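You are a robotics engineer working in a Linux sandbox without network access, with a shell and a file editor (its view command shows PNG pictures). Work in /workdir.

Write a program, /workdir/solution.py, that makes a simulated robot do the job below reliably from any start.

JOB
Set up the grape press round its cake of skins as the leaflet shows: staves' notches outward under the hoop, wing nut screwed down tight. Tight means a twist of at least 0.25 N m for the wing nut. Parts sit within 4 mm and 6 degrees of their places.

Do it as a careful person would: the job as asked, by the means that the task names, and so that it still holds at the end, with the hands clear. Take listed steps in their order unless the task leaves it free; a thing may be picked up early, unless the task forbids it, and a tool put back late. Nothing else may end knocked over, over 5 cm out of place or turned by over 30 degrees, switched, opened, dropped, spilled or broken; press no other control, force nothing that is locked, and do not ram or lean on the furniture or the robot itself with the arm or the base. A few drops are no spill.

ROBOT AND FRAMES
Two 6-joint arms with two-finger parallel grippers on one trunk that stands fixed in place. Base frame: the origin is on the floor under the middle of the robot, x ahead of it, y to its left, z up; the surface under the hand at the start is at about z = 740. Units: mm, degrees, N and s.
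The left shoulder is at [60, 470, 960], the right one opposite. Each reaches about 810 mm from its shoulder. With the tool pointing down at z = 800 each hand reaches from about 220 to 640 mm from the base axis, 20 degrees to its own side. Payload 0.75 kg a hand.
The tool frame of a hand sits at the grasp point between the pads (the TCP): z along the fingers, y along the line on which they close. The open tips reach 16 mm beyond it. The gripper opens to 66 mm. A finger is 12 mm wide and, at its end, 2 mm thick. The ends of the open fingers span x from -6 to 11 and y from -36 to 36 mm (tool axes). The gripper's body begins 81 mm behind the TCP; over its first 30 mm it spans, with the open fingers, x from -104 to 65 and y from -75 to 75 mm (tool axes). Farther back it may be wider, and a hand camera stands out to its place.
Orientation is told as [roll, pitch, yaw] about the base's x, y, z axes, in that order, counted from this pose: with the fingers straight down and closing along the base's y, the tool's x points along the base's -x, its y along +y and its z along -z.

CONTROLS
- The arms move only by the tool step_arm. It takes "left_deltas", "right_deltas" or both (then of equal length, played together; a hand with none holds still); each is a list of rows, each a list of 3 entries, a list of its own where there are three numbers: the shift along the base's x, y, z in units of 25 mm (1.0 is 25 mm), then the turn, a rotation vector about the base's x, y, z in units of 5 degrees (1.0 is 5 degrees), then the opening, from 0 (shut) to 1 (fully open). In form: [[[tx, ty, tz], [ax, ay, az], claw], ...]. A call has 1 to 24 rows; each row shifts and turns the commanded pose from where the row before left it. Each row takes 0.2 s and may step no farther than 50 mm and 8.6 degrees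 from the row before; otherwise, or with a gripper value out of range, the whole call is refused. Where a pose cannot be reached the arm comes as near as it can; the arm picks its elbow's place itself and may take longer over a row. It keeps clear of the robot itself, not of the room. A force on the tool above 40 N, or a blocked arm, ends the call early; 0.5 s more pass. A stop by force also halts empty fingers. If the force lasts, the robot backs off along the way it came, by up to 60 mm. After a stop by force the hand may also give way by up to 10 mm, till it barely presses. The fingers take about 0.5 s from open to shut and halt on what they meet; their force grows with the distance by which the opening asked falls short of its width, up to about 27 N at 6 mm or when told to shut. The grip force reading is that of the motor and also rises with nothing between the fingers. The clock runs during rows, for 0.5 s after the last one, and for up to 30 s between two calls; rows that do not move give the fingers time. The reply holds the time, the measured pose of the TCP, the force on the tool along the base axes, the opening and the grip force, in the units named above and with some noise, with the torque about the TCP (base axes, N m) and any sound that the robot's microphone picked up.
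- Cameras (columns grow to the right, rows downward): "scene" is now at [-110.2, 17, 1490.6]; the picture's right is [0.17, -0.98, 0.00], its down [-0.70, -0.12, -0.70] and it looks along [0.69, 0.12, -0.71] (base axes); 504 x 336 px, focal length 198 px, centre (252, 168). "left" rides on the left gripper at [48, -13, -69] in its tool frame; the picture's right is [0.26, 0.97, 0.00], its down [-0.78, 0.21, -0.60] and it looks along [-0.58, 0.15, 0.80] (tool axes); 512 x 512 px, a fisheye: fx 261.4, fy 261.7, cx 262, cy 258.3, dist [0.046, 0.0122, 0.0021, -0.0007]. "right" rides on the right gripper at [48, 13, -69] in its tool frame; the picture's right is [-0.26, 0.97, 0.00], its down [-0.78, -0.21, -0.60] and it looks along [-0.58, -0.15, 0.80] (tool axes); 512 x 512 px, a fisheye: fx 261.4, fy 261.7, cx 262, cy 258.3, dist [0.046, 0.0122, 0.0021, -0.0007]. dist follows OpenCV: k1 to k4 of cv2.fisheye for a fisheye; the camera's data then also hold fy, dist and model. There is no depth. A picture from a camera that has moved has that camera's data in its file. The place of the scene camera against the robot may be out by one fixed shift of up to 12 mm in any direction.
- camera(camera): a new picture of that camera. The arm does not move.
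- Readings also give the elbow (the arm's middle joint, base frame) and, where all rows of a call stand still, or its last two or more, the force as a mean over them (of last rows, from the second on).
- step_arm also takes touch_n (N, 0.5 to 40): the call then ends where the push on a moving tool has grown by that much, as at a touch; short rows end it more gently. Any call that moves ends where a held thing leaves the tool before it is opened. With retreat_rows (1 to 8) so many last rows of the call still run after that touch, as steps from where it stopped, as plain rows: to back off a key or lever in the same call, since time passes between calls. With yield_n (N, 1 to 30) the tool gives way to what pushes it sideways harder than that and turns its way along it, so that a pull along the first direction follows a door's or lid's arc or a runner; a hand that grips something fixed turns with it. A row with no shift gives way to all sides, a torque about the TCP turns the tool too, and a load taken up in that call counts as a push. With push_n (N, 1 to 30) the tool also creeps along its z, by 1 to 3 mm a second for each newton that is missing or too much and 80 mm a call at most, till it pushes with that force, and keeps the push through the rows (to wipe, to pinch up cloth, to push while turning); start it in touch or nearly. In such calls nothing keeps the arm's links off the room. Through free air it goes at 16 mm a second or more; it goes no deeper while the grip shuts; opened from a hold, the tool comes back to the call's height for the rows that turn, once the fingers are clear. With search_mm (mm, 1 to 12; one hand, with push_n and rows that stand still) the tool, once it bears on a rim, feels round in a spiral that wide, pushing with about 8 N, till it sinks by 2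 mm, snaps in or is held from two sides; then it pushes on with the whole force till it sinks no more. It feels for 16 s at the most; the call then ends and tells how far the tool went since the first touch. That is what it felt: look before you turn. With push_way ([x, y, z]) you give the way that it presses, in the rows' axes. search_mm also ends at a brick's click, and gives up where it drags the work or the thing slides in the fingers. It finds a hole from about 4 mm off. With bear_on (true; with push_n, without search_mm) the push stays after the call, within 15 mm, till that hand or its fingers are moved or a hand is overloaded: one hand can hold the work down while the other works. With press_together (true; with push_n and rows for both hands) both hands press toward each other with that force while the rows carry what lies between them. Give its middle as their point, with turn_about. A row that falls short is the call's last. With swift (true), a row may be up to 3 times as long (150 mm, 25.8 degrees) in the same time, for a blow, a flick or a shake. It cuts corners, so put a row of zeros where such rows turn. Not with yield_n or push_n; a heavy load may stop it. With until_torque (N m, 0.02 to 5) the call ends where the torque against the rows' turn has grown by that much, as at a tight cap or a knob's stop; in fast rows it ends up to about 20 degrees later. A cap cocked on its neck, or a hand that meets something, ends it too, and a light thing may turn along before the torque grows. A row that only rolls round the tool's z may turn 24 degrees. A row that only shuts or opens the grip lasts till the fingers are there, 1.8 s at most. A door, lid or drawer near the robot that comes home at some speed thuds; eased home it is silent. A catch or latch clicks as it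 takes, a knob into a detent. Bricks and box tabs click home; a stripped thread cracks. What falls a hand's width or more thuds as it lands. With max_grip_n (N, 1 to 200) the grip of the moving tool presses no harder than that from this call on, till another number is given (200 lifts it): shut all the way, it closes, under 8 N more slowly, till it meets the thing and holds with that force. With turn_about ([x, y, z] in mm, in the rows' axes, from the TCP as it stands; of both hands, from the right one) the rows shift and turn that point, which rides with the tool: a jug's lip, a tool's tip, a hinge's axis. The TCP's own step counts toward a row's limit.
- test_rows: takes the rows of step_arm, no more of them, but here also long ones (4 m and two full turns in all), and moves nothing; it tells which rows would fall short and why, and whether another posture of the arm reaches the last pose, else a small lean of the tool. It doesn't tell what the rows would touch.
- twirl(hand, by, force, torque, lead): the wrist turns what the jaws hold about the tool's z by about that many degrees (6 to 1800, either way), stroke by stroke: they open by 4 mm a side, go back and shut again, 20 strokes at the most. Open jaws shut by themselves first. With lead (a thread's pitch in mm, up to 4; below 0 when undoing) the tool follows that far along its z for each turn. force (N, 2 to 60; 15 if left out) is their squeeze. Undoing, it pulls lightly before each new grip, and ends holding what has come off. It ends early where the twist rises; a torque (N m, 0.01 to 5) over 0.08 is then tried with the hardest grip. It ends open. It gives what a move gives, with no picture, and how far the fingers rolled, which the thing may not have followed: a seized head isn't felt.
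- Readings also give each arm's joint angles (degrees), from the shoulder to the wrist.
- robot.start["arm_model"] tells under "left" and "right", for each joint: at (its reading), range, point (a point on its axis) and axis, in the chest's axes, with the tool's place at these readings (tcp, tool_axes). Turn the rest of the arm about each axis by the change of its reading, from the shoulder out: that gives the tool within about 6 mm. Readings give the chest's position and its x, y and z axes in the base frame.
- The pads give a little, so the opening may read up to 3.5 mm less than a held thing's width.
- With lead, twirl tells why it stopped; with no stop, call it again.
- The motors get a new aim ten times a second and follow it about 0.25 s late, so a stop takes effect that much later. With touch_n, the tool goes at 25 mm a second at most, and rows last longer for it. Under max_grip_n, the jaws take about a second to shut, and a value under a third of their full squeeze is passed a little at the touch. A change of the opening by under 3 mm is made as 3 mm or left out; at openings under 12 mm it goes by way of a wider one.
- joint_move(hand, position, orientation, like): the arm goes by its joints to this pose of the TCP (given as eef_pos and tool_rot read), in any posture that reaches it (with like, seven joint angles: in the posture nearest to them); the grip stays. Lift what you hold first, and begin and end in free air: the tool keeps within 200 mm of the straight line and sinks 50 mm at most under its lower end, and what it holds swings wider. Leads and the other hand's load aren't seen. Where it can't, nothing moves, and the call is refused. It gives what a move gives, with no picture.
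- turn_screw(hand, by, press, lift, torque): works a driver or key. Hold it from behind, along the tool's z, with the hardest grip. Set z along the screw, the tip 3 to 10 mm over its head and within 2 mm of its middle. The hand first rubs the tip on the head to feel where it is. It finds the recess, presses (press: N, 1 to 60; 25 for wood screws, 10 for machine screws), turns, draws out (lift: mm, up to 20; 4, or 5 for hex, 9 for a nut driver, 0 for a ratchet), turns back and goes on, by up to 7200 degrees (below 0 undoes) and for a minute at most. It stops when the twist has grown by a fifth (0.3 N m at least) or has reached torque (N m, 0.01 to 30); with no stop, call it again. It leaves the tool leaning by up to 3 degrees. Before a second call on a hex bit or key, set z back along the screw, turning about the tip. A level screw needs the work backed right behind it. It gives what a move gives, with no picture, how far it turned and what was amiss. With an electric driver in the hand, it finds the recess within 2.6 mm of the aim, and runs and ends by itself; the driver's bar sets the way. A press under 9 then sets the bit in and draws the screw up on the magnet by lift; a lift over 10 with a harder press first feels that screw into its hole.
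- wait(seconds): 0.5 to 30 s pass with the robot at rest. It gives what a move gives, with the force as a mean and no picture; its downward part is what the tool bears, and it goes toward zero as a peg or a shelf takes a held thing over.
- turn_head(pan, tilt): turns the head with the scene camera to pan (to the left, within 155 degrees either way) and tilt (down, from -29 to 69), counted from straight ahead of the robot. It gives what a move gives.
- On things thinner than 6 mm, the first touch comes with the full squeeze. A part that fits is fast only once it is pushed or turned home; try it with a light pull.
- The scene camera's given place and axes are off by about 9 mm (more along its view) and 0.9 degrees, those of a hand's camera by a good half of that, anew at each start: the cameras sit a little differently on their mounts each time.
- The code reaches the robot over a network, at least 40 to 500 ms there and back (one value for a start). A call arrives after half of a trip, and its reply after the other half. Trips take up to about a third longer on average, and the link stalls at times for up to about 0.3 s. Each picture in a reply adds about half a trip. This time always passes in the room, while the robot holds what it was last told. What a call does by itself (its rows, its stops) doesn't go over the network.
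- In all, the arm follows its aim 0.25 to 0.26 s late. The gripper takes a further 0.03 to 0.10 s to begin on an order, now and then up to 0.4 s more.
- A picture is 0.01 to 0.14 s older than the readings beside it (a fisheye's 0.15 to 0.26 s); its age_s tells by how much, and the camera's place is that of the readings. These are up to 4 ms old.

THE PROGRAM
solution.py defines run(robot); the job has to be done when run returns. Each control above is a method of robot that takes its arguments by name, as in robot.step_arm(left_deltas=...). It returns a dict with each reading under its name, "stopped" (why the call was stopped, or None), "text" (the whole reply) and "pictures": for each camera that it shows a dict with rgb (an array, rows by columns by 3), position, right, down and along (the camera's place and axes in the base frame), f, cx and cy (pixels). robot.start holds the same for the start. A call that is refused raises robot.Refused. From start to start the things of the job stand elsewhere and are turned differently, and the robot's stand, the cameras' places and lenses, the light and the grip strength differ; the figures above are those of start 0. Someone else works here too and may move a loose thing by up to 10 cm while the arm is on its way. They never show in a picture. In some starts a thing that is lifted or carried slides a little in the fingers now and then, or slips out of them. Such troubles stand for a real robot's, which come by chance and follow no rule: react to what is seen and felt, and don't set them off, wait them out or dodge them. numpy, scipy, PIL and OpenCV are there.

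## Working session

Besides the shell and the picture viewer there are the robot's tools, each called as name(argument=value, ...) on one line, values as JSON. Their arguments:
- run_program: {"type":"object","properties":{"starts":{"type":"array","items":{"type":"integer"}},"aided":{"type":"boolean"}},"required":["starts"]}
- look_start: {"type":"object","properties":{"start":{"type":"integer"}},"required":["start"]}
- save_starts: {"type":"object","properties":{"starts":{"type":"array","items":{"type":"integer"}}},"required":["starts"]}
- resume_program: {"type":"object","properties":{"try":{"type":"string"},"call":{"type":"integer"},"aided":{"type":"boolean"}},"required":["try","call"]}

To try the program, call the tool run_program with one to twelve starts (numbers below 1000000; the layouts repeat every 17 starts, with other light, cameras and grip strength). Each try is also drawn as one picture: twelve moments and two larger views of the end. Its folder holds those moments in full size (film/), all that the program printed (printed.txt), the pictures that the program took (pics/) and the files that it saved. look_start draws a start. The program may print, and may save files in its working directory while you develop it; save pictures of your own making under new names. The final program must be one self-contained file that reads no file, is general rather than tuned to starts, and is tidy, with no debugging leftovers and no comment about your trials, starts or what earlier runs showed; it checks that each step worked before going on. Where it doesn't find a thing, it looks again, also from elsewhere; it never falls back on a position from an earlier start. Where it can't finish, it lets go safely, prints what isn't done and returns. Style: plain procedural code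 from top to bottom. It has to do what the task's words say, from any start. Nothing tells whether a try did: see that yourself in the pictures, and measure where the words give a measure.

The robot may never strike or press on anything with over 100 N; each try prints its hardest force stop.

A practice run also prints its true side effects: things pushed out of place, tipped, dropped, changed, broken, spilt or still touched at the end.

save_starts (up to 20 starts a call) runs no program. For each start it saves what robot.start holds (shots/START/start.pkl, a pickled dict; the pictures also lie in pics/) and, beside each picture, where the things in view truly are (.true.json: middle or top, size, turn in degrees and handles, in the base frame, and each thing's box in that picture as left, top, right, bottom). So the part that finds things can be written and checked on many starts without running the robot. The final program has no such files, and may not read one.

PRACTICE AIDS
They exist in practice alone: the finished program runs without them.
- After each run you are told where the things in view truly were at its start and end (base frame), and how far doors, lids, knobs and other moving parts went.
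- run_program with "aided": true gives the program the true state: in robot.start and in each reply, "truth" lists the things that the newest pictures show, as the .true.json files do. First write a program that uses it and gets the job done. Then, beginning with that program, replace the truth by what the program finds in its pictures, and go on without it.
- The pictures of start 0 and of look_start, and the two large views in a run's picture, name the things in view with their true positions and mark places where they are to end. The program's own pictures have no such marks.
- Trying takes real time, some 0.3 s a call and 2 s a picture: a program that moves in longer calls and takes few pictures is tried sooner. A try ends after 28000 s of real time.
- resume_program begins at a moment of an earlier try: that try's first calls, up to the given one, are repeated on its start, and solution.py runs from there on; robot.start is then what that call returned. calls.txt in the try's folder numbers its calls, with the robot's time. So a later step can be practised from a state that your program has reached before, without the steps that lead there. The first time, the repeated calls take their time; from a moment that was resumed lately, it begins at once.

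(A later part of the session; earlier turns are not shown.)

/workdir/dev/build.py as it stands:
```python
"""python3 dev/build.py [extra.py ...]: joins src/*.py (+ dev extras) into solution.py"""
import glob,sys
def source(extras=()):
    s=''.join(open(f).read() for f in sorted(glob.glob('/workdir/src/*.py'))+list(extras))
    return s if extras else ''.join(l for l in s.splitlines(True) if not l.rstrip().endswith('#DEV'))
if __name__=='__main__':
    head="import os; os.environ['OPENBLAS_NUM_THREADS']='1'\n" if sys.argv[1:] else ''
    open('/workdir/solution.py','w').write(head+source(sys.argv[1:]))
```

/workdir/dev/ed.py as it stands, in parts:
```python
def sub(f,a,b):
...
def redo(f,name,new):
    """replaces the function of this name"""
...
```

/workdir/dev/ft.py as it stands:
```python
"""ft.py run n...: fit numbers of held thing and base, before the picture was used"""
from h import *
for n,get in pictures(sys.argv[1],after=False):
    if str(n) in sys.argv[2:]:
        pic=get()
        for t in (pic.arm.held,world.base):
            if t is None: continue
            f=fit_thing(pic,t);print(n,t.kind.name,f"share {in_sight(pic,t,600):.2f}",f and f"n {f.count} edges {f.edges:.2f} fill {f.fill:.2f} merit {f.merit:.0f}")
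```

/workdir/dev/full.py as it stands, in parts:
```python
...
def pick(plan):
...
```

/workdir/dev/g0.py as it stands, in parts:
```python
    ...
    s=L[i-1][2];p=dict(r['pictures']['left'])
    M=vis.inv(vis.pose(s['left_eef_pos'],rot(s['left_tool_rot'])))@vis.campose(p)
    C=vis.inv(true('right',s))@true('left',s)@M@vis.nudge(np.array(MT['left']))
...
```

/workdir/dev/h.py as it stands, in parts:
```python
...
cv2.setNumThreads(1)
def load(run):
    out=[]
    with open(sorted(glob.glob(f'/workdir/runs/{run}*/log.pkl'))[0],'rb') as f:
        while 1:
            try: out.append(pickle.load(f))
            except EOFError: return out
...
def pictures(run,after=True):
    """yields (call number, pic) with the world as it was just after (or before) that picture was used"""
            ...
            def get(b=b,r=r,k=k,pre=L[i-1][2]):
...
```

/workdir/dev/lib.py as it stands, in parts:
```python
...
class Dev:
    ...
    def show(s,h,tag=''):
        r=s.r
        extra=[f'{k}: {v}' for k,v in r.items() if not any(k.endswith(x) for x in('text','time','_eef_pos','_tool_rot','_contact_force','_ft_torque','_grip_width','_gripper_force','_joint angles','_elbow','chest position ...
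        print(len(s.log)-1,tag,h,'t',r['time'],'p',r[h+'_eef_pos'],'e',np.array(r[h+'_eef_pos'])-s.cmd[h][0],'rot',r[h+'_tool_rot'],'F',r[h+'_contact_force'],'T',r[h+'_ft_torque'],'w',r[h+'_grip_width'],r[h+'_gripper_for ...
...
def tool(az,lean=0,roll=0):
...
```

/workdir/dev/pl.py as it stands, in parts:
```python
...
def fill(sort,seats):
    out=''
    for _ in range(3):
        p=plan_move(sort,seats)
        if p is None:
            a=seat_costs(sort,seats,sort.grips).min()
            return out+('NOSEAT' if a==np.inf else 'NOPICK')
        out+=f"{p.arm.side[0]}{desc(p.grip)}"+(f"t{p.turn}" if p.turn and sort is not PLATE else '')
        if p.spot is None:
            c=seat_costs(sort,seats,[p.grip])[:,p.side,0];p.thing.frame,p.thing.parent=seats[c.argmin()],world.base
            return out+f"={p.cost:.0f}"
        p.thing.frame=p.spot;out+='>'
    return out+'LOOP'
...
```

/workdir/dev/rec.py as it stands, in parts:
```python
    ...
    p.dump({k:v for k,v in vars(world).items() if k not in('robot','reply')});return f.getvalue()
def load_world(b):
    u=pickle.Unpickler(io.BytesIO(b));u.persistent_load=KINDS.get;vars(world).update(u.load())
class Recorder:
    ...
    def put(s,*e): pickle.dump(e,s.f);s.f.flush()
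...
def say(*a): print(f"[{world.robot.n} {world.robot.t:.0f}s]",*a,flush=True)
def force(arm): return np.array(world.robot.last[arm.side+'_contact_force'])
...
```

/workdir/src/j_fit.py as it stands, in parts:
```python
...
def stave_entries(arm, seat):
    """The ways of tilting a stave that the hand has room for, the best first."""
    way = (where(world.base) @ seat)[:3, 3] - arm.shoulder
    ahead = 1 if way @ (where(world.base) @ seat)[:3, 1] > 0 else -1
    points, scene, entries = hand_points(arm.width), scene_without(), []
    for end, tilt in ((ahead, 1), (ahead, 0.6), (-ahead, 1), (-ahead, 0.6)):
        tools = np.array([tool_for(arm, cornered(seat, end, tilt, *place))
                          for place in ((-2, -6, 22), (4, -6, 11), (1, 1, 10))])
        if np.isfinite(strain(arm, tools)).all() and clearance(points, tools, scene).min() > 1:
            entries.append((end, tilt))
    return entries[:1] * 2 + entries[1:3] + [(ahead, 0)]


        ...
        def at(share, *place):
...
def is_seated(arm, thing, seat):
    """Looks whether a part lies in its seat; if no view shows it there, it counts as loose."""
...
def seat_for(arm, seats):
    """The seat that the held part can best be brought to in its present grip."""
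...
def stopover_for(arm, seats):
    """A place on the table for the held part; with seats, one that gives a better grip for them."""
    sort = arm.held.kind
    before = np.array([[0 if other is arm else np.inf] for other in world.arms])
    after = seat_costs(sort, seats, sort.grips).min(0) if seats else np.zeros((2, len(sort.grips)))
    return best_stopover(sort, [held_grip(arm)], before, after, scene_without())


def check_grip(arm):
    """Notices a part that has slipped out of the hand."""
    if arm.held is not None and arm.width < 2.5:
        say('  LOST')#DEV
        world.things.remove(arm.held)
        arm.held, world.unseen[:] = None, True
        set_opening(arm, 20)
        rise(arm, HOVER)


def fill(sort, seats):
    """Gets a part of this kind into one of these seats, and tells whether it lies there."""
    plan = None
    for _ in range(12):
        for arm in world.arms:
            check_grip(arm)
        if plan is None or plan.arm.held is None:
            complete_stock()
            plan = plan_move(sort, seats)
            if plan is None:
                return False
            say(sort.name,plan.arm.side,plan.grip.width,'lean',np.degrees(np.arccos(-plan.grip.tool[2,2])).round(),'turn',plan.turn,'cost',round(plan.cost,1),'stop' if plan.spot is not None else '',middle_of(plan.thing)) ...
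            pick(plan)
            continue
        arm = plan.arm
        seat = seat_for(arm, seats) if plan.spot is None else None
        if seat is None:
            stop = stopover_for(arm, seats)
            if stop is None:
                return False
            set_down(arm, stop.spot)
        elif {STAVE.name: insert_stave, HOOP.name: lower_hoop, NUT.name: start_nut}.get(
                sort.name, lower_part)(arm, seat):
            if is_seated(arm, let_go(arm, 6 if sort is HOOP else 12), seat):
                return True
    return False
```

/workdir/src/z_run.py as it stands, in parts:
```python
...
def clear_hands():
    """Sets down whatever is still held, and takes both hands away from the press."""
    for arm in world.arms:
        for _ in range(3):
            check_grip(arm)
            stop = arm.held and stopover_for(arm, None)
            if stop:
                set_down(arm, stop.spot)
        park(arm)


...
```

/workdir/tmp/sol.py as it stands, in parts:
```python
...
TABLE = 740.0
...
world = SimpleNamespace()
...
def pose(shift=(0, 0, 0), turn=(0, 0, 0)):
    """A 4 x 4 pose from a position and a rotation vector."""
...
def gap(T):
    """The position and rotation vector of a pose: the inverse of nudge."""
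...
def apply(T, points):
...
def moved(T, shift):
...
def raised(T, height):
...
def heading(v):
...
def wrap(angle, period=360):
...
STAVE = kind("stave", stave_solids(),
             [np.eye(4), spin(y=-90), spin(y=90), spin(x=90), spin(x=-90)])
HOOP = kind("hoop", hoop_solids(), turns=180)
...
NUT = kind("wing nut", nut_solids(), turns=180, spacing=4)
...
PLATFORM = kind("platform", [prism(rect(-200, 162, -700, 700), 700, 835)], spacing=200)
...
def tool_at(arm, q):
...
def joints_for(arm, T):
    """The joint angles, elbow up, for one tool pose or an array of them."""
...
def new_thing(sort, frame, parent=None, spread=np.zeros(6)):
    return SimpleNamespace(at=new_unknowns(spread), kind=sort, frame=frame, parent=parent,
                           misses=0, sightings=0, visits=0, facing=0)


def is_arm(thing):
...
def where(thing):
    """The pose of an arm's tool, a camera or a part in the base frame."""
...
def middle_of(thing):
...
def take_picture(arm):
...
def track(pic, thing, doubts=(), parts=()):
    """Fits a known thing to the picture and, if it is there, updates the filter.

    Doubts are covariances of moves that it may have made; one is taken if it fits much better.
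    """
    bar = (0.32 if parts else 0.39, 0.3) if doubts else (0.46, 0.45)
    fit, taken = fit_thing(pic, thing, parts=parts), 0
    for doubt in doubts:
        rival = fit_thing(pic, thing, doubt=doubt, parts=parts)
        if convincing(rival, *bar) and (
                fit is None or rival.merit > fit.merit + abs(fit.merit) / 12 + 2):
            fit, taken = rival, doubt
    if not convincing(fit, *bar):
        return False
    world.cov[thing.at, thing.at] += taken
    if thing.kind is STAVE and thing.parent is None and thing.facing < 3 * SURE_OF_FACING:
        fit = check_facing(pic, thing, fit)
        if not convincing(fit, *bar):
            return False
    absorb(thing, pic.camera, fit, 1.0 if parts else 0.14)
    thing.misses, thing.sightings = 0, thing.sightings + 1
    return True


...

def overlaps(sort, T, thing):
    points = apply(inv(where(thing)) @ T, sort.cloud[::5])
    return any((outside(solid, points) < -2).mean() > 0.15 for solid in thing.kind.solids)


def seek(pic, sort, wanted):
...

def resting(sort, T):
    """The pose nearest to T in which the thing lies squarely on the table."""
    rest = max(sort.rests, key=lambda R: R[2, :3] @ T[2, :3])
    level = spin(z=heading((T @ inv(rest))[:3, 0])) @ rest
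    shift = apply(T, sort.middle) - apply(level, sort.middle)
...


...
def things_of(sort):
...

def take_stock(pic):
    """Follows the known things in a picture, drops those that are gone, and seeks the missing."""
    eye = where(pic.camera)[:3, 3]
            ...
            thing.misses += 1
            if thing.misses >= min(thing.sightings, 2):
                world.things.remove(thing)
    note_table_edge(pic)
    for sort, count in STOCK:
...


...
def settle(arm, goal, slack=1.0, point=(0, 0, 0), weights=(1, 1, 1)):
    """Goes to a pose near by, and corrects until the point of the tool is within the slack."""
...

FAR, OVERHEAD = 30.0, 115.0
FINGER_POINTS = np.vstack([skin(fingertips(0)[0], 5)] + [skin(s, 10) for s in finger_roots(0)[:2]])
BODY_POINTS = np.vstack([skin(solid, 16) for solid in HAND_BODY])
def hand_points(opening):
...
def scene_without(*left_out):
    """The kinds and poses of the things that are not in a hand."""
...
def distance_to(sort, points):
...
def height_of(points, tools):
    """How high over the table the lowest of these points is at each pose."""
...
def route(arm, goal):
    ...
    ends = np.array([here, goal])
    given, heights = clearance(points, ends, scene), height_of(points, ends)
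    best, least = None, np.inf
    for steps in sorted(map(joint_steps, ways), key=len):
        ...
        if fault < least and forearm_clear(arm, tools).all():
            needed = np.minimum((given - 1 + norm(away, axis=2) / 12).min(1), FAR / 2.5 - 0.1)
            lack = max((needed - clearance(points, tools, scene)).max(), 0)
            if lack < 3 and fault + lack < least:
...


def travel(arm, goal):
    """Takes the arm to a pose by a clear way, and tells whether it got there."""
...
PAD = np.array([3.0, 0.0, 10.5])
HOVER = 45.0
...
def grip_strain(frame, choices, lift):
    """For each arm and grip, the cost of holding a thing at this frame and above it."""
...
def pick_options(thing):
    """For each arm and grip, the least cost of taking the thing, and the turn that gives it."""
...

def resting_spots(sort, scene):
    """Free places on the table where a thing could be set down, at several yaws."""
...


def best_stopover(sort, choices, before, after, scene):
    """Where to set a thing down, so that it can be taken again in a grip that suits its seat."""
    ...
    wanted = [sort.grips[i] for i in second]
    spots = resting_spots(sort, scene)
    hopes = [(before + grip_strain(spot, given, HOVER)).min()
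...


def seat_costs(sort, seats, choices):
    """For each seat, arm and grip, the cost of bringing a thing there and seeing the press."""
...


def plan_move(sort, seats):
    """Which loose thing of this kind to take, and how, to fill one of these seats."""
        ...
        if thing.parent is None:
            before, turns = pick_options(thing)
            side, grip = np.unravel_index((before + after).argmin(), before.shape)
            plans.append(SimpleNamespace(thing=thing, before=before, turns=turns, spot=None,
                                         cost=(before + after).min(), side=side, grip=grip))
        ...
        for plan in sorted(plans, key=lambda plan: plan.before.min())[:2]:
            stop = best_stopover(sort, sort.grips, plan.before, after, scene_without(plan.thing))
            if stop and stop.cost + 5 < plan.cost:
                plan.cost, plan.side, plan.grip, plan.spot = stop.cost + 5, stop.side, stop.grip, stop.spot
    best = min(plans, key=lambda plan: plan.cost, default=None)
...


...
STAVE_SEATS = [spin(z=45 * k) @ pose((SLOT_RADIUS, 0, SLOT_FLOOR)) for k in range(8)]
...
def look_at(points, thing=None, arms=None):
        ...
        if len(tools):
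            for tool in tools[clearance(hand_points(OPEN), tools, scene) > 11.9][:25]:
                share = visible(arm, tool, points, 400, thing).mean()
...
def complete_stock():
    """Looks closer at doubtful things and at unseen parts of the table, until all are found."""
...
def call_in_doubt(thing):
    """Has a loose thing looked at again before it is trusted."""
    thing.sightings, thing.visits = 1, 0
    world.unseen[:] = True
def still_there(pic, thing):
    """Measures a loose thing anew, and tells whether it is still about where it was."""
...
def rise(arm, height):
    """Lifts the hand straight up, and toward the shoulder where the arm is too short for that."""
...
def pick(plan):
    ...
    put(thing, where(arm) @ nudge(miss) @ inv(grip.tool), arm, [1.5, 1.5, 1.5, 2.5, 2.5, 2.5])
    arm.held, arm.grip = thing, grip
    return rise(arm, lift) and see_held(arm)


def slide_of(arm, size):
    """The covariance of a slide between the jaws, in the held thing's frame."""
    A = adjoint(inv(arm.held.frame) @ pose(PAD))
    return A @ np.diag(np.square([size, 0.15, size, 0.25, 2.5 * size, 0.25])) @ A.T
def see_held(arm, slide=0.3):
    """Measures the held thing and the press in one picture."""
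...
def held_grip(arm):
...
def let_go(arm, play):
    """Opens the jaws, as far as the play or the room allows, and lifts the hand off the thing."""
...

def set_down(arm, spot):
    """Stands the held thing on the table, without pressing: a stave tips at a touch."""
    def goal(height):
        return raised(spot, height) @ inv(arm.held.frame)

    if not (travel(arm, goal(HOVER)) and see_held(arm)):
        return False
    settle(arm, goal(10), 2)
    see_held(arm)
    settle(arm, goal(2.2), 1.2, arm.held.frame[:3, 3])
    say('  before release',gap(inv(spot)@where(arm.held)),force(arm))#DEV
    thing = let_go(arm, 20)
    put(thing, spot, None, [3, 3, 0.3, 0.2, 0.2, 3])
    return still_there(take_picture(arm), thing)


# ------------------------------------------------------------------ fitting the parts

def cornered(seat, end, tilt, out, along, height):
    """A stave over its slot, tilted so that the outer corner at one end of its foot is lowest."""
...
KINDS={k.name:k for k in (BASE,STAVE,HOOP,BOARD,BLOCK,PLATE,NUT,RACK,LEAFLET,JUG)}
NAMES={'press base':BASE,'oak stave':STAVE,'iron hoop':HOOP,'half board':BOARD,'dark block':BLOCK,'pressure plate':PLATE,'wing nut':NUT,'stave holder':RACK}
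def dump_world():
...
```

```bash
cd /workdir/dev; cat lg.py | head -12; sed -i 's/^def load(run):/def load(run):\n    run=run.replace(":","_start")/' h.py; python3 pv.py 032:17 269 280 256 4 350; python3 lg.py 032:17 268 276 | cut -c1-170;  grep -v checkpoint ../runs/032_start21/out.txt | grep -v "seated?" | tail -n 24 | head -n 9 | cut -c1-190
```

```text
"""lg.py run lo hi: calls"""
from h import *
L=load(sys.argv[1]);n=None
first=[k['n'] for nm,k,r in L if nm=='world'][0];n=first-(L[1][0]!='world')
for nm,k,r in L[1:]:
    if nm=='world': continue
    n+=1
    if int(sys.argv[2])<=n<=int(sys.argv[3]):
        s='left' if 'left_deltas' in k or k.get('camera')=='left' or k.get('hand')=='left' else 'right'
        if nm=='camera': print(n,'cam',s[0]);continue
        rows=k.get(s+'_deltas',[])
        print(n,s[0],len(rows),f"o{rows[-1][2]*66:.0f}",'w',r[s+'_grip_width'],r[s+'_eef_pos'],r[s+'_contact_force'],r['stopped'] or '', 'OOR' if 'out of reach' in r['text'] else '',[l for l in r['text'].split('\n') if 'sound' in l] or '')
268 cam r
269 r 24 o19 w 18.7 [287.9, -422.9, 1105.7] [2.4, 0.9, 2.4]   
270 r 4 o19 w 18.7 [265.8, -438.3, 1104.2] [2.9, 1.0, 2.6]   
271 l 3 o19 w 18.7 [243.1, 455.3, 1091.2] [-0.5, 0.5, 0.3]   
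272 l 24 o19 w 18.7 [503.0, 209.1, 890.0] [-3.9, 1.9, 0.4]   
273 l 5 o19 w 18.7 [512.2, 192.1, 864.6] [-4.5, 2.5, 0.0]   
274 l 3 o29 w 28.9 [512.7, 190.2, 864.8] [-3.3, 2.1, 0.6]   
275 cam l
276 l 13 o29 w 28.9 [495.6, 200.7, 890.6] [-3.7, 1.7, 1.5]   
[186 386s]   entry 1 1 [ 0.1 -4.2 12.5] [0.1 0.8 9.8] [0.7 2.6 8.3] [ 7.7  5.4 -1.4] felt 2.6 True [-0.2 -0.7  2. ]
[189 389s] stave left 7 lean 40.0 turn 0 cost 2.6  [523.6 331.2 790.9]
[205 417s]   pick True 5.9 [ 0.4 -0.  -1.2  0.3 -0.6 -0. ]
[216 443s]   entry -1 1 [-4.7  4.4 16.6] [-6.3 -0.2 17. ] [-4.1 -4.1 18.2] [ 2.6 -6.5  2.6] felt 18.2 True [-3.8 -2.1 18.1]
[229 463s]   entry -1 1 [-1.5  4.4 12.9] [-2.2 -0.6 10.3] [-0.7 -3.5  9.9] [ 3.5 -4.  -1.9] felt 3.5 True [-0.5  1.5  2.5]
[232 467s] stave left 7 lean 0.0 turn 0 cost 8.8 stop [416.2 436.  791.1]
[252 501s]   pick True 5.9 [-0.   0.1  1.   0.2 -0.1 -0.2]
[256 516s]   set down False [323.  60.]
[258 520s]   set down False [323.  60.]
```

View /workdir/tmp/a.png

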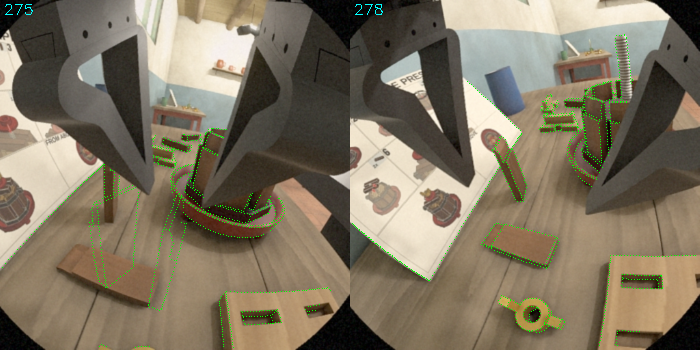

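```bash
cd /workdir/dev; cat > ev.py <<'E'
"""ev.py run...: things that moved while no closed hand was at them"""
from h import *
for run in sys.argv[1:]:
    n=0;known=[];out=[];tcp={}
    for name,k,r in load(run):
        if name=='world': n=k['n'];continue
        if 'left_eef_pos' in r: prev=tcp;tcp={s:(np.array(r[s+'_eef_pos']),r[s+'_grip_width'],r[s+'_gripper_force']) for s in('left','right')}
        T=r.get('truth') or []
        if not known: known=[dict(t) for t in T];continue
        rest=[];free=list(known)
        for t in T:
            c=[a for a in free if a['name']==t['name'] and norm(np.subtract(a['centre'],t['centre']))<3.6 and abs(wrap(a['yaw']-t['yaw']))<6]
            if c: free.remove(c[0])
            else: rest.append(t)
        for t in rest:
            a=min([a for a in free if a['name']==t['name']],key=lambda a:norm(np.subtract(a['centre'],t['centre'])),default=None)
            if a is None: known.append(dict(t));continue
            free.remove(a)
            near=min(tcp,key=lambda s:norm(tcp[s][0]-t['centre']));d=norm(tcp[near][0]-t['centre'])
            if not(d<85 and tcp[near][2]>8):
                dz=np.subtract(t['centre'],a['centre'])
                seated=t['name']=='iron hoop' and t['centre'][2]==855 or norm(dz[:2])<4 and -9<dz[2]<0 and t['centre'][2]>800
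                if not seated: out.append(f"{n+1}:{t['name'].split()[-1]} {np.int32(a['centre']).tolist()}>{np.int32(t['centre']).tolist()} t{t['tilt']} {near[0]}{d:.0f}")
            a.update(t)
    print(run,*out[:14],sep='\n  ')
E
python3 ev.py 032:17 032:18 032:20 032:21;  python3 lg.py 032:21 252 258 | cut -c1-170
```

```text
032:17
  193:stave [512, 182, 791]>[567, 174, 746] t90 l290
032:18
  321:stave [619, -16, 795]>[617, -10, 791] t0 l32
  662:nut [451, -44, 948]>[451, -44, 948] t0 r26
  671:nut [451, -44, 947]>[451, -44, 947] t0 r12
  681:nut [451, -44, 946]>[451, -44, 946] t0 r23
  691:nut [451, -44, 945]>[451, -44, 945] t0 r14
  699:nut [451, -44, 944]>[451, -44, 944] t0 r12
  707:nut [451, -44, 943]>[451, -44, 943] t0 r11
  719:nut [451, -44, 942]>[451, -44, 942] t0 r22
  730:nut [451, -44, 941]>[451, -44, 941] t0 r23
  738:nut [451, -44, 940]>[451, -44, 940] t0 r12
  746:nut [451, -44, 939]>[451, -44, 939] t0 r11
  755:nut [451, -44, 938]>[451, -44, 938] t0 r11
  763:nut [451, -44, 938]>[451, -44, 938] t0 r7
  765:nut [451, -44, 937]>[451, -44, 937] t0 r13
032:20
  262:stave [526, 260, 800]>[536, 130, 759] t90 l317
032:21
  154:stave [348, 64, 795]>[348, 64, 791] t0 l52
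  291:stave [349, 61, 793]>[351, 64, 791] t0 l102
252 cam l
253 l 24 o0 w 5.9 [387.2, 281.2, 991.7] [-2.3, 2.2, -2.3]   
254 l 24 o0 w 5.9 [304.7, 81.3, 922.3] [-3.1, 3.5, -0.1]   
255 l 6 o0 w 5.9 [317.7, 68.1, 883.6] [-3.0, 4.4, 0.8]   
256 cam l
257 l 3 o0 w 5.9 [319.1, 67.8, 885.1] [3.4, -5.1, -1.2]   
258 cam l
```

```bash
cd /workdir/dev; python3 lg.py 032:17 186 196 | cut -c1-130; python3 ft.py 032:21 252 256 258; python3 pv.py 032:21 252 258 256 3 400; python3 - <<'E'
from h import *
for run,ns in (('032:17',(191,192,193,194)),('032:20',(259,260,261,262))):
  for name,k,r in load(run):
    if name=='world': n=k['n'];continue
    if name!='start' and n+1 in ns: print(run,n+1,name,[(t['centre'],t['tilt']) for t in r.get('truth',[]) if 'oak' in t['name'] and t['centre'][1]>100 and t['centre'][0]>480])
E
```

```text
186 l 3 o36 w 36.9 [553.3, 177.6, 835.5] [0.7, -0.2, 1.5]   
187 cam l
188 l 2 o36 w 36.9 [552.7, 178.0, 831.0] [1.3, -1.1, 2.2]   
189 l 3 o0 w 5.7 [552.8, 178.0, 830.8] [0.2, 0.1, 3.7]   
190 l 3 o0 w 5.7 [552.9, 178.1, 830.8] [-0.1, 0.4, 5.1]   
191 l 7 o0 w 5.7 [553.8, 177.7, 870.8] [1.0, -0.9, -2.4]   
192 cam l
193 l 24 o0 w 5.7 [408.4, 224.4, 983.9] [4.8, -4.2, 0.9]   
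194 l 24 o0 w 5.7 [407.0, 79.1, 934.6] [-2.6, 2.7, 0.6]   
195 l 5 o0 w 5.7 [421.3, 65.3, 914.4] [-3.0, 4.9, -0.6]   
196 cam l
252 stave share 0.83 n 200 edges 0.51 fill 0.45 merit 39
252 press base share 0.00 None
256 stave share 0.83 n 198 edges 0.45 fill 0.25 merit 17
256 press base share 0.24 n 537 edges 0.70 fill 0.72 merit 223
258 stave share 0.83 n 200 edges 0.48 fill 0.30 merit 25
258 press base share 0.27 n 558 edges 0.69 fill 0.71 merit 228Traceback (most recent call last):
  File "<stdin>", line 5, in <module>
NameError: name 'n' is not defined. Did you mean: 'np'?
```

View /workdir/tmp/a.png

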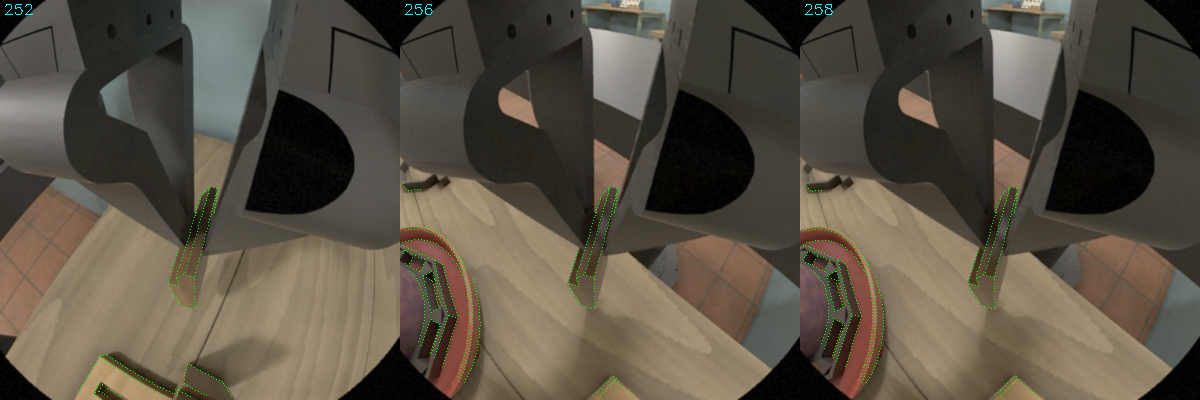

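```bash
cd /workdir/dev; python3 - <<'E'
from h import *
for run,ns in (('032:17',(191,192,193,194)),('032:20',(259,260,261,262))):
  n=0
  for name,k,r in load(run):
    if name=='world': n=k['n'];continue
    if name!='start' and n+1 in ns: print(run,n+1,name,[(t['centre'],t['tilt']) for t in r.get('truth',[]) if 'oak' in t['name'] and 120<t['centre'][1]<270 and t['centre'][0]>480],r.get('stopped'),r.get('left_grip_width'))
for n,get in pictures('032:17'):
    if n==192:
        pic=get();arm=pic.arm;print([middle_of(t) for t in things_of(STAVE) if t.parent is not world.base],[t.facing for t in things_of(STAVE)])
        L=load('032:17');rows=[k for (nm,k,r),(w,kw,_) in zip(L[1:],L) if w=='world' and kw['n']==192][0]['left_deltas']
        print(np.cumsum([r[0] for r in rows],0)[:12]*25,np.cumsum([r[1] for r in rows],0)[[3,7,11]]*5)
E
```

```text
032:17 191 step_arm [([609.0, 217.0, 791.0], 0), ([512.0, 182.0, 791.0], 0), ([558.0, 172.0, 831.0], 1)] None 5.7
032:17 192 camera [([609.0, 217.0, 791.0], 0), ([512.0, 182.0, 791.0], 0), ([558.0, 172.0, 831.0], 1)] None None
032:17 193 step_arm [([609.0, 217.0, 791.0], 0), ([567.0, 174.0, 746.0], 90)] None 5.7
032:17 194 step_arm [([609.0, 217.0, 791.0], 0), ([567.0, 174.0, 746.0], 90)] None 5.7
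032:20 259 step_arm [([527.0, 259.0, 791.0], 0)] None 37.0
032:20 260 step_arm [([526.0, 260.0, 800.0], 1)] None 37.0
032:20 261 camera [([526.0, 260.0, 800.0], 1)] None None
032:20 262 step_arm [([536.0, 130.0, 759.0], 90)] stopped in row 11 (left hand): the held thing left the tool; the commanded pose is now the measured one 0.0
[array([609.1, 204. , 790.8]), array([511.1, 170.1, 791.1]), array([593.4,  66.3, 791.1]), array([556.6, 160.8, 830.8]), array([557.7, 159. , 790.9]), array([ 633.5, -108.1,  791. ])] [np.float64(47.41345795275771), np.float64(40.05156799580607), np.float64(37.689415408410504), np.float64(38.8875135150466), np.float64(75.66905578335842), np.float64(51.99374362251463), np.float64(59.53191172819003), np.float64(97.16317915567035), np.float64(41.22505999587821)]
[[ -5.4   3.7   1.4]
 [ -8.6   7.3   8.4]
 [-12.1  11.3  15.8]
 [-16.1  15.6  24. ]
 [-20.8  20.4  33. ]
 [-26.3  25.9  43.1]
 [-32.7  32.   54.4]
 [-40.4  38.9  67. ]
 [-49.4  46.6  80.7]
 [-59.9  55.1  95.8]
 [-72.2  64.3 111.9]
 [-85.9  73.1 127.3]] [[-0.6  3.6  0.7]
 [-1.7  7.5  1.4]
 [-2.8 13.3  2.2]]
```

```bash
cd /workdir/dev; python3 - <<'E'
from h import *
for n,get in pictures('032:17'):
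    if n==192:
        pic=get();arm=pic.arm;v=min(things_of(STAVE),key=lambda t:norm(middle_of(t)-[511,170,791]))
        L=load('032:17');rows=[k for (nm,k,r),(w,kw,_) in zip(L[1:],L) if w=='world' and kw['n']==192][0]['left_deltas']
        C=arm.command.copy();T=[where(arm)]
        for r in rows[:12]:
            C[:3,3]+=np.array(r[0])*25;C[:3,:3]=pose(turn=np.array(r[1])*5)[:3,:3]@C[:3,:3];T.append(tool_at(arm,joints_for(arm,C)+arm.lag+arm.offsets))
        T=np.array(T);print(T[:3,:3,3],T[0][:3,:3],heading(where(v)[:3,0]),heading(where(arm.held)[:3,0]))
        for nm,p in (('fingers',hand_points(6)[:2*len(FINGER_POINTS)]),('body',BODY_POINTS),('held',apply(arm.held.frame,STAVE.cloud))):
            print(nm,np.array([distance_to(STAVE,apply(inv(where(v))@t,p)).min() for t in T]))
for n,get in pictures('032:17'):
    pic=get();c=len(things_of(STAVE))
    if c>8: print(n,c,[(middle_of(t)[:2].round().tolist(),t.sightings) for t in things_of(STAVE) if t.parent is None]);break
E
grep -v checkpoint ../runs/032_start17/out.txt | head -24 | grep -v seated | cut -c1-120
```

```text
[[557.  170.3 882.2]
 [415.6  65.2 905.8]
 [412.3  68.4 913.1]] [[ 0.2  1.  -0.1]
 [ 0.8 -0.3 -0.5]
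 [-0.5 -0.  -0.9]] 170.8906746615411 -15.499455352317561
fingers [30. 30. 30. 30. 30. 30. 30. 30. 30. 30. 30. 30. 30.]
body [30. 30. 30. 30. 30. 30. 30. 30. 30. 30. 30. 30. 30.]
held [30. 30. 30. 30. 30. 30. 30. 30. 30. 30. 30. 30. 30.]
18 9 [([610.0, 279.0], 2), ([608.0, 196.0], 2), ([510.0, 162.0], 3), ([592.0, 58.0], 3), ([556.0, 151.0], 1), ([556.0, 151.0], 1), ([421.0, 416.0], 2), ([363.0, 485.0], 1), ([631.0, -117.0], 1)]
[37 113s] stave left 7 lean 50.0 turn 0 cost 3.4  [609.9 286.  791. ]
[52 138s]   pick True 5.7 [ 0.9  0.1 -1.3 -0.4 -0.8 -0.3]
[63 164s]   entry -1 1 [ 0.2  5.  12.5] [ 0.4 -0.1 10.6] [ 0.2 -1.7  6.7] [ 6.6 -6.8 -0.9] felt 4.3 True [-0.2  1.6  3.8
[66 168s] stave left 7 lean 40.0 turn 0 cost 3.8  [361.6 490.5 790.9]
[80 190s]   pick True 5.7 [ 0.6  0.4 -0.6  0.4  0.9 -0.6]
[91 217s]   entry -1 1 [-0.5  4.3 13.2] [-0.7 -0.8 11.1] [ 0.1 -2.2  6.9] [ 5.6 -4.5 -1.8] felt 2.1 True [-0.7 -1.3  2.9
[94 221s]   not seen in seat
[98 233s] stave left 7 lean 0.0 turn 0 cost 8.9 stop [420.7 422.4 791. ]
[113 266s]   pick True 5.7 [-0.7  0.4 -0.7  0.2 -0.2  0. ]
[124 285s]   before release [-1.3 -0.   0.1 -0.   0.1  0.3] [ 3.3 -5.4 -0.9]
[127 289s]   set down True [260.  30.]
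[127 289s] stave right 7 lean 30.0 turn 0 cost 2.6  [259.1  31.7 791. ]
[143 317s]   pick True 5.7 [ 0.2 -0.1 -1.2 -0.6 -0.2 -0.1]
[153 338s]   entry 1 1 [-0.9 -4.2 14.1] [-0.4 -0.4  9.8] [1.  1.7 5.9] [ 3.8  5.7 -2.1] felt 4.0 True [0.5 0.7 3.6]
[156 342s] stave left 7 lean 30.0 turn 15 cost 5.3  [557.9 159.1 790.9]
[163 362s]   pick False 36.9 
[169 372s] stave left 7 lean 30.0 turn 15 cost 5.3  [557.8 159.1 790.9]
[173 380s]   pick False 36.9 
[179 391s] stave left 7 lean 30.0 turn 15 cost 5.3  [557.8 159.2 791. ]
[192 410s]   pick True 5.7 [ 2.5  0.2 -0.8  0.1 -1.1 -0.2]
```

```bash
cd /workdir/dev; cat > /workdir/tmp/e.py <<'E'
import sys; sys.path.insert(0,'/workdir/dev')
from ed import *
redo('d','overlaps','''
def overlaps(sort, T, thing):
    points = apply(inv(where(thing)) @ T, sort.cloud[::5])
    return (distance_to(thing.kind, points) < 1).mean() > 0.3
''')
sub('d','''            if thing.misses >= min(thing.sightings, 2):
                world.things.remove(thing)
''','''        twins = [other for other in things_of(thing.kind) if other is not thing
                 and overlaps(thing.kind, where(thing), other)]
        if twins or thing.misses >= min(thing.sightings, 2):
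            forget(thing)
''')
sub('d','''def take_stock(pic):''','''def forget(thing):
    world.things = [other for other in world.things if other is not thing]


def take_stock(pic):''')
sub('j','world.things.remove(arm.held)','forget(arm.held)')
sub('d','bar = (0.32 if parts else 0.39, 0.3) if doubts else (0.46, 0.45)','''bar = (0.32 if parts else 0.39, 0.15 if is_arm(thing.parent) else 0.3) if doubts else ()''')
redo('f','clearance','''
def clearances(points, tools, scene, floor=0.0):
    """How far points of the tool keep from the table and from each thing, at each pose.

    Points far behind the fingertips need more room. The table counts as lower by the floor.
    """
    swept = points @ tools[:, :3, :3].transpose(0, 2, 1) + tools[:, None, :3, 3]
    worth = 1 / np.clip(1 + (10 - points[:, 2]) / 50, 1, 2.5)
    low, high = swept.min(1), swept.max(1)
    above = ((swept[..., 2] - TABLE) * worth).min(1)
    rooms = np.full((len(scene) + 2, len(tools)), AMPLE)
    rooms[-1] = np.minimum(above + floor * (above > 0.5), AMPLE)
    for room, (sort, T) in zip(rooms, scene + [(PLATFORM, np.eye(4))]):
        cloud = apply(T, sort.cloud)
        a, b = cloud.min(0) - FAR, cloud.max(0) + FAR
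        rows = np.flatnonzero(((high > a) & (low < b)).all(1) & (above > -5))
        i, j = np.nonzero(((swept[rows] > a) & (swept[rows] < b)).all(2))
        apart = distance_to(sort, apply(inv(T), swept[rows[i], j]))
        np.minimum.at(room, rows[i], apart * worth[j])
    return rooms


def clearance(points, tools, scene, floor=0.0):
    return clearances(points, tools, scene, floor).min(0)
''')
sub('f','FAR, OVERHEAD = 30.0, 115.0','FAR, AMPLE, OVERHEAD = 30.0, 12.0, 115.0')
sub('f','''    given, heights = clearance(points, ends, scene), height_of(points, ends)
''','''    given, heights = clearances(points, ends, scene), height_of(points, ends)
    given = np.minimum(given, np.maximum(given.min(0), 3))[:, None]
''')
sub('f','''            needed = np.minimum((given - 1 + norm(away, axis=2) / 12).min(1), FAR / 2.5 - 0.1)
            lack = max((needed - clearance(points, tools, scene)).max(), 0)''','''            needed = np.minimum((given - 1 + norm(away, axis=2) / 10).min(2), AMPLE)
            lack = max((needed - clearances(points, tools, scene)).max(), 0)''')
sub('h','tools, scene) > 11.9]','tools, scene) >= AMPLE]')
sub('d','''def resting(sort, T):
    """The pose nearest to T in which the thing lies squarely on the table."""
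    rest = max(sort.rests, key=lambda R: R[2, :3] @ T[2, :3])
''','''def nearest_rest(sort, T):
    return max(sort.rests, key=lambda R: R[2, :3] @ T[2, :3])


def resting(sort, T):
    """The pose nearest to T in which the thing lies squarely on the table."""
    rest = nearest_rest(sort, T)
''')
redo('g','resting_spots','''
def resting_spots(sort, rest, scene):
    """Free places on the table where a thing could be set down in this way, at several yaws."""
    grid = np.mgrid[max(world.table_edge + 55, 260):620:30, -330:331:30].reshape(2, -1).T
    clouds = np.vstack([apply(T, other.cloud[::6]) for other, T in scene])
    clouds = clouds[clouds[:, 2] < TABLE + 130, :2]
    room = np.array([norm(clouds - spot, axis=1).min() for spot in grid])
    level = moved(rest, -apply(rest, sort.middle) * [1, 1, 0])
    spread = norm(apply(level, sort.cloud)[:, :2], axis=1).max()
    free = (room > spread + 14) & (grid[:, 0] > world.table_edge + spread + 10)
    return [pose((*spot, TABLE), (0, 0, yaw)) @ level
            for spot in grid[free] for yaw in range(0, 360, 20)]
''')
sub('g','def best_stopover(sort, choices, before, after, scene):','def best_stopover(sort, rest, choices, before, after, scene):')
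sub('g','spots = resting_spots(sort, scene)','spots = resting_spots(sort, rest, scene)')
sub('g','''def seat_costs(''','''def plan_stopover(thing, choices, before, after):
    """A stopover upright or, failing that, one from which the thing can be stood upright."""
    sort, scene = thing.kind, scene_without(thing)
    stop = best_stopover(sort, sort.rests[0], choices, before, after, scene)
    spots = resting_spots(sort, sort.rests[0], scene)[::7]
    if stop or not spots or not np.isfinite(after).any():
        return stop
    after = np.min([grip_strain(spot, sort.grips, HOVER) for spot in spots], 0)
    for index, grip in enumerate(sort.grips):
        points = hand_points(grip.width + 14)
        after[:, index] += 5 if height_of(points, (spots[0] @ grip.tool)[None]) > 15 else np.inf
    return best_stopover(sort, nearest_rest(sort, where(thing)), choices, before, after, scene)


def seat_costs(''')
sub('g','''            stop = best_stopover(sort, sort.grips, plan.before, after, scene_without(plan.thing))
            if stop and stop.cost + 5 < plan.cost:
                plan.cost, plan.side, plan.grip, plan.spot = stop.cost + 5, stop.side, stop.grip, stop.spot''','''            stop = plan_stopover(plan.thing, sort.grips, plan.before, after)
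            if stop and stop.cost + 5 < plan.cost:
                vars(plan).update(vars(stop), cost=stop.cost + 5)''')
sub('g','''            before, turns = pick_options(thing)
''','''            before, turns = pick_options(thing)
            before += thing.failures * world.dice.uniform(0, 4, before.shape)
''')
sub('c','misses=0, sightings=0, visits=0, facing=0)','misses=0, sightings=0, visits=0, facing=0, failures=0)')
sub('j','return best_stopover(sort, [held_grip(arm)], before, after, scene_without())','return plan_stopover(arm.held, [held_grip(arm)], before, after)')
redo('j','fill','''
def fill(sort, seats):
    """Gets a part of this kind into one of these seats, and tells whether it lies there."""
    fit = {STAVE.name: insert_stave, HOOP.name: lower_hoop, NUT.name: start_nut}.get(
        sort.name, lower_part)
    plan, tries, dead_ends = None, 0, 0
    for _ in range(20):
        for arm in world.arms:
            check_grip(arm)
        if plan is None or plan.arm.held is None:
            complete_stock()
            plan, tries = plan_move(sort, seats), 0
            say(sort.name,*((plan.arm.side,plan.grip.width,'lean',np.degrees(np.arccos(-plan.grip.tool[2,2])).round(),'turn',plan.turn,'cost',round(plan.cost,1),'stop' if plan.spot is not None else '',middle_of(plan.thing)) if plan else ('NO PLAN',[middle_of(t) for t in things_of(sort) if t.parent is None])))#DEV
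            if plan is None:
                dead_ends += 1
                if dead_ends == 3:
                    return False
                for thing in things_of(sort):
                    call_in_doubt(thing)
            elif not pick(plan):
                plan.thing.failures += 1
            continue
        arm, tries = plan.arm, tries + 1
        seat = seat_for(arm, seats) if plan.spot is None and tries < 3 else None
        if seat is None:
            plan.thing.failures += plan.spot is None
            stop = stopover_for(arm, seats) or stopover_for(arm, None)
            if stop is None:
                return False
            set_down(arm, stop.spot)
        elif fit(arm, seat) and is_seated(arm, let_go(arm, 6 if sort is HOOP else 12), seat):
            return True
    return False
''')
sub('i','''    arm.held, arm.grip = thing, grip
    return rise(arm, lift) and see_held(arm)''','''    arm.held, arm.grip = thing, grip
    if not (rise(arm, lift) and see_held(arm)):
        return False
    if lift == HOVER and distance_to(thing.kind, apply(inv(thing.frame), [PAD]))[0] > 0:
        say('  SLID')#DEV
        set_down(arm, resting(thing.kind, where(thing)))
    return arm.held is not None''')
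redo('i','set_down','''
def set_down(arm, spot):
    """Stands the held thing on the table, without pressing: a stave tips at a touch."""
    def goal(height):
        return raised(spot, height) @ inv(arm.held.frame)

    if norm((where(arm.held) - spot)[:2, 3]) > 15 and not travel(arm, goal(HOVER)):
        return False
    see_held(arm)
    settle(arm, goal(10), 2)
    see_held(arm)
    if arm.width < 2.5:
        return False
    settle(arm, goal(2.2), 1.2, arm.held.frame[:3, 3])
    say('  before release',gap(inv(spot)@where(arm.held)),force(arm))#DEV
    thing = let_go(arm, 20)
    put(thing, spot, None, [3, 3, 0.3, 0.2, 0.2, 3])
    return still_there(take_picture(arm), thing)
''')
sub('i','''    """Has a loose thing looked at again before it is trusted."""
    thing.sightings, thing.visits = 1, 0''','''    """Has a loose thing looked at again before it is trusted."""
    thing.sightings, thing.visits = 1, 0''')
E
python3 /workdir/tmp/e.py; sed -i 's/def load_world(b):/def load_world(b):\n    _load(b)\n    for t in world.things: vars(t).setdefault("failures",0)\ndef _load(b):/' rec.py
cat > /workdir/tmp/x.py <<'E'
import sys,os; sys.path.insert(0,'/workdir/dev');os.chdir('/workdir')
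from pl import *
import pl
for run in ('032_start17','032_start20'):
    L=load(run);load_world([b for n,k,b in L if n=='world' and b][-1]);t0=time.time()
    loose=[t for t in things_of(STAVE) if t.parent is None];print([(middle_of(t),where(t)[2,:3],t.sightings) for t in loose])
    used=[t.seat for t in things_of(STAVE) if t.parent is world.base]
    seat=[s for s in STAVE_SEATS if min(norm(s-u) for u in used)>1][0]
    print(pl.fill(STAVE,[seat]),round(time.time()-t0))
E
sed -i 's/for _ in range(3):/for _ in range(5):/' pl.py; python3 /workdir/tmp/x.py
```

```text
[(array([566.8, 162.8, 746.1]), array([ 1.,  0., -0.]), 2)]
l38/110>l38/50=5 10
[(array([541.1, 129.3, 758.9]), array([ 0.,  1., -0.]), 2)]
l12/100>l7/30>r7/20=3 15
```

```bash
cd /workdir; python3 dev/build.py dev/rec.py dev/full.py; python3 -c "import ast;ast.parse(open('solution.py').read())"
(python3 dev/pl.py 0 1 2 3 4 5 6 7 8 9 10 11 12 13 14 15 16 > tmp/pl.txt 2>&1 &)
```

```text
(no output)
```

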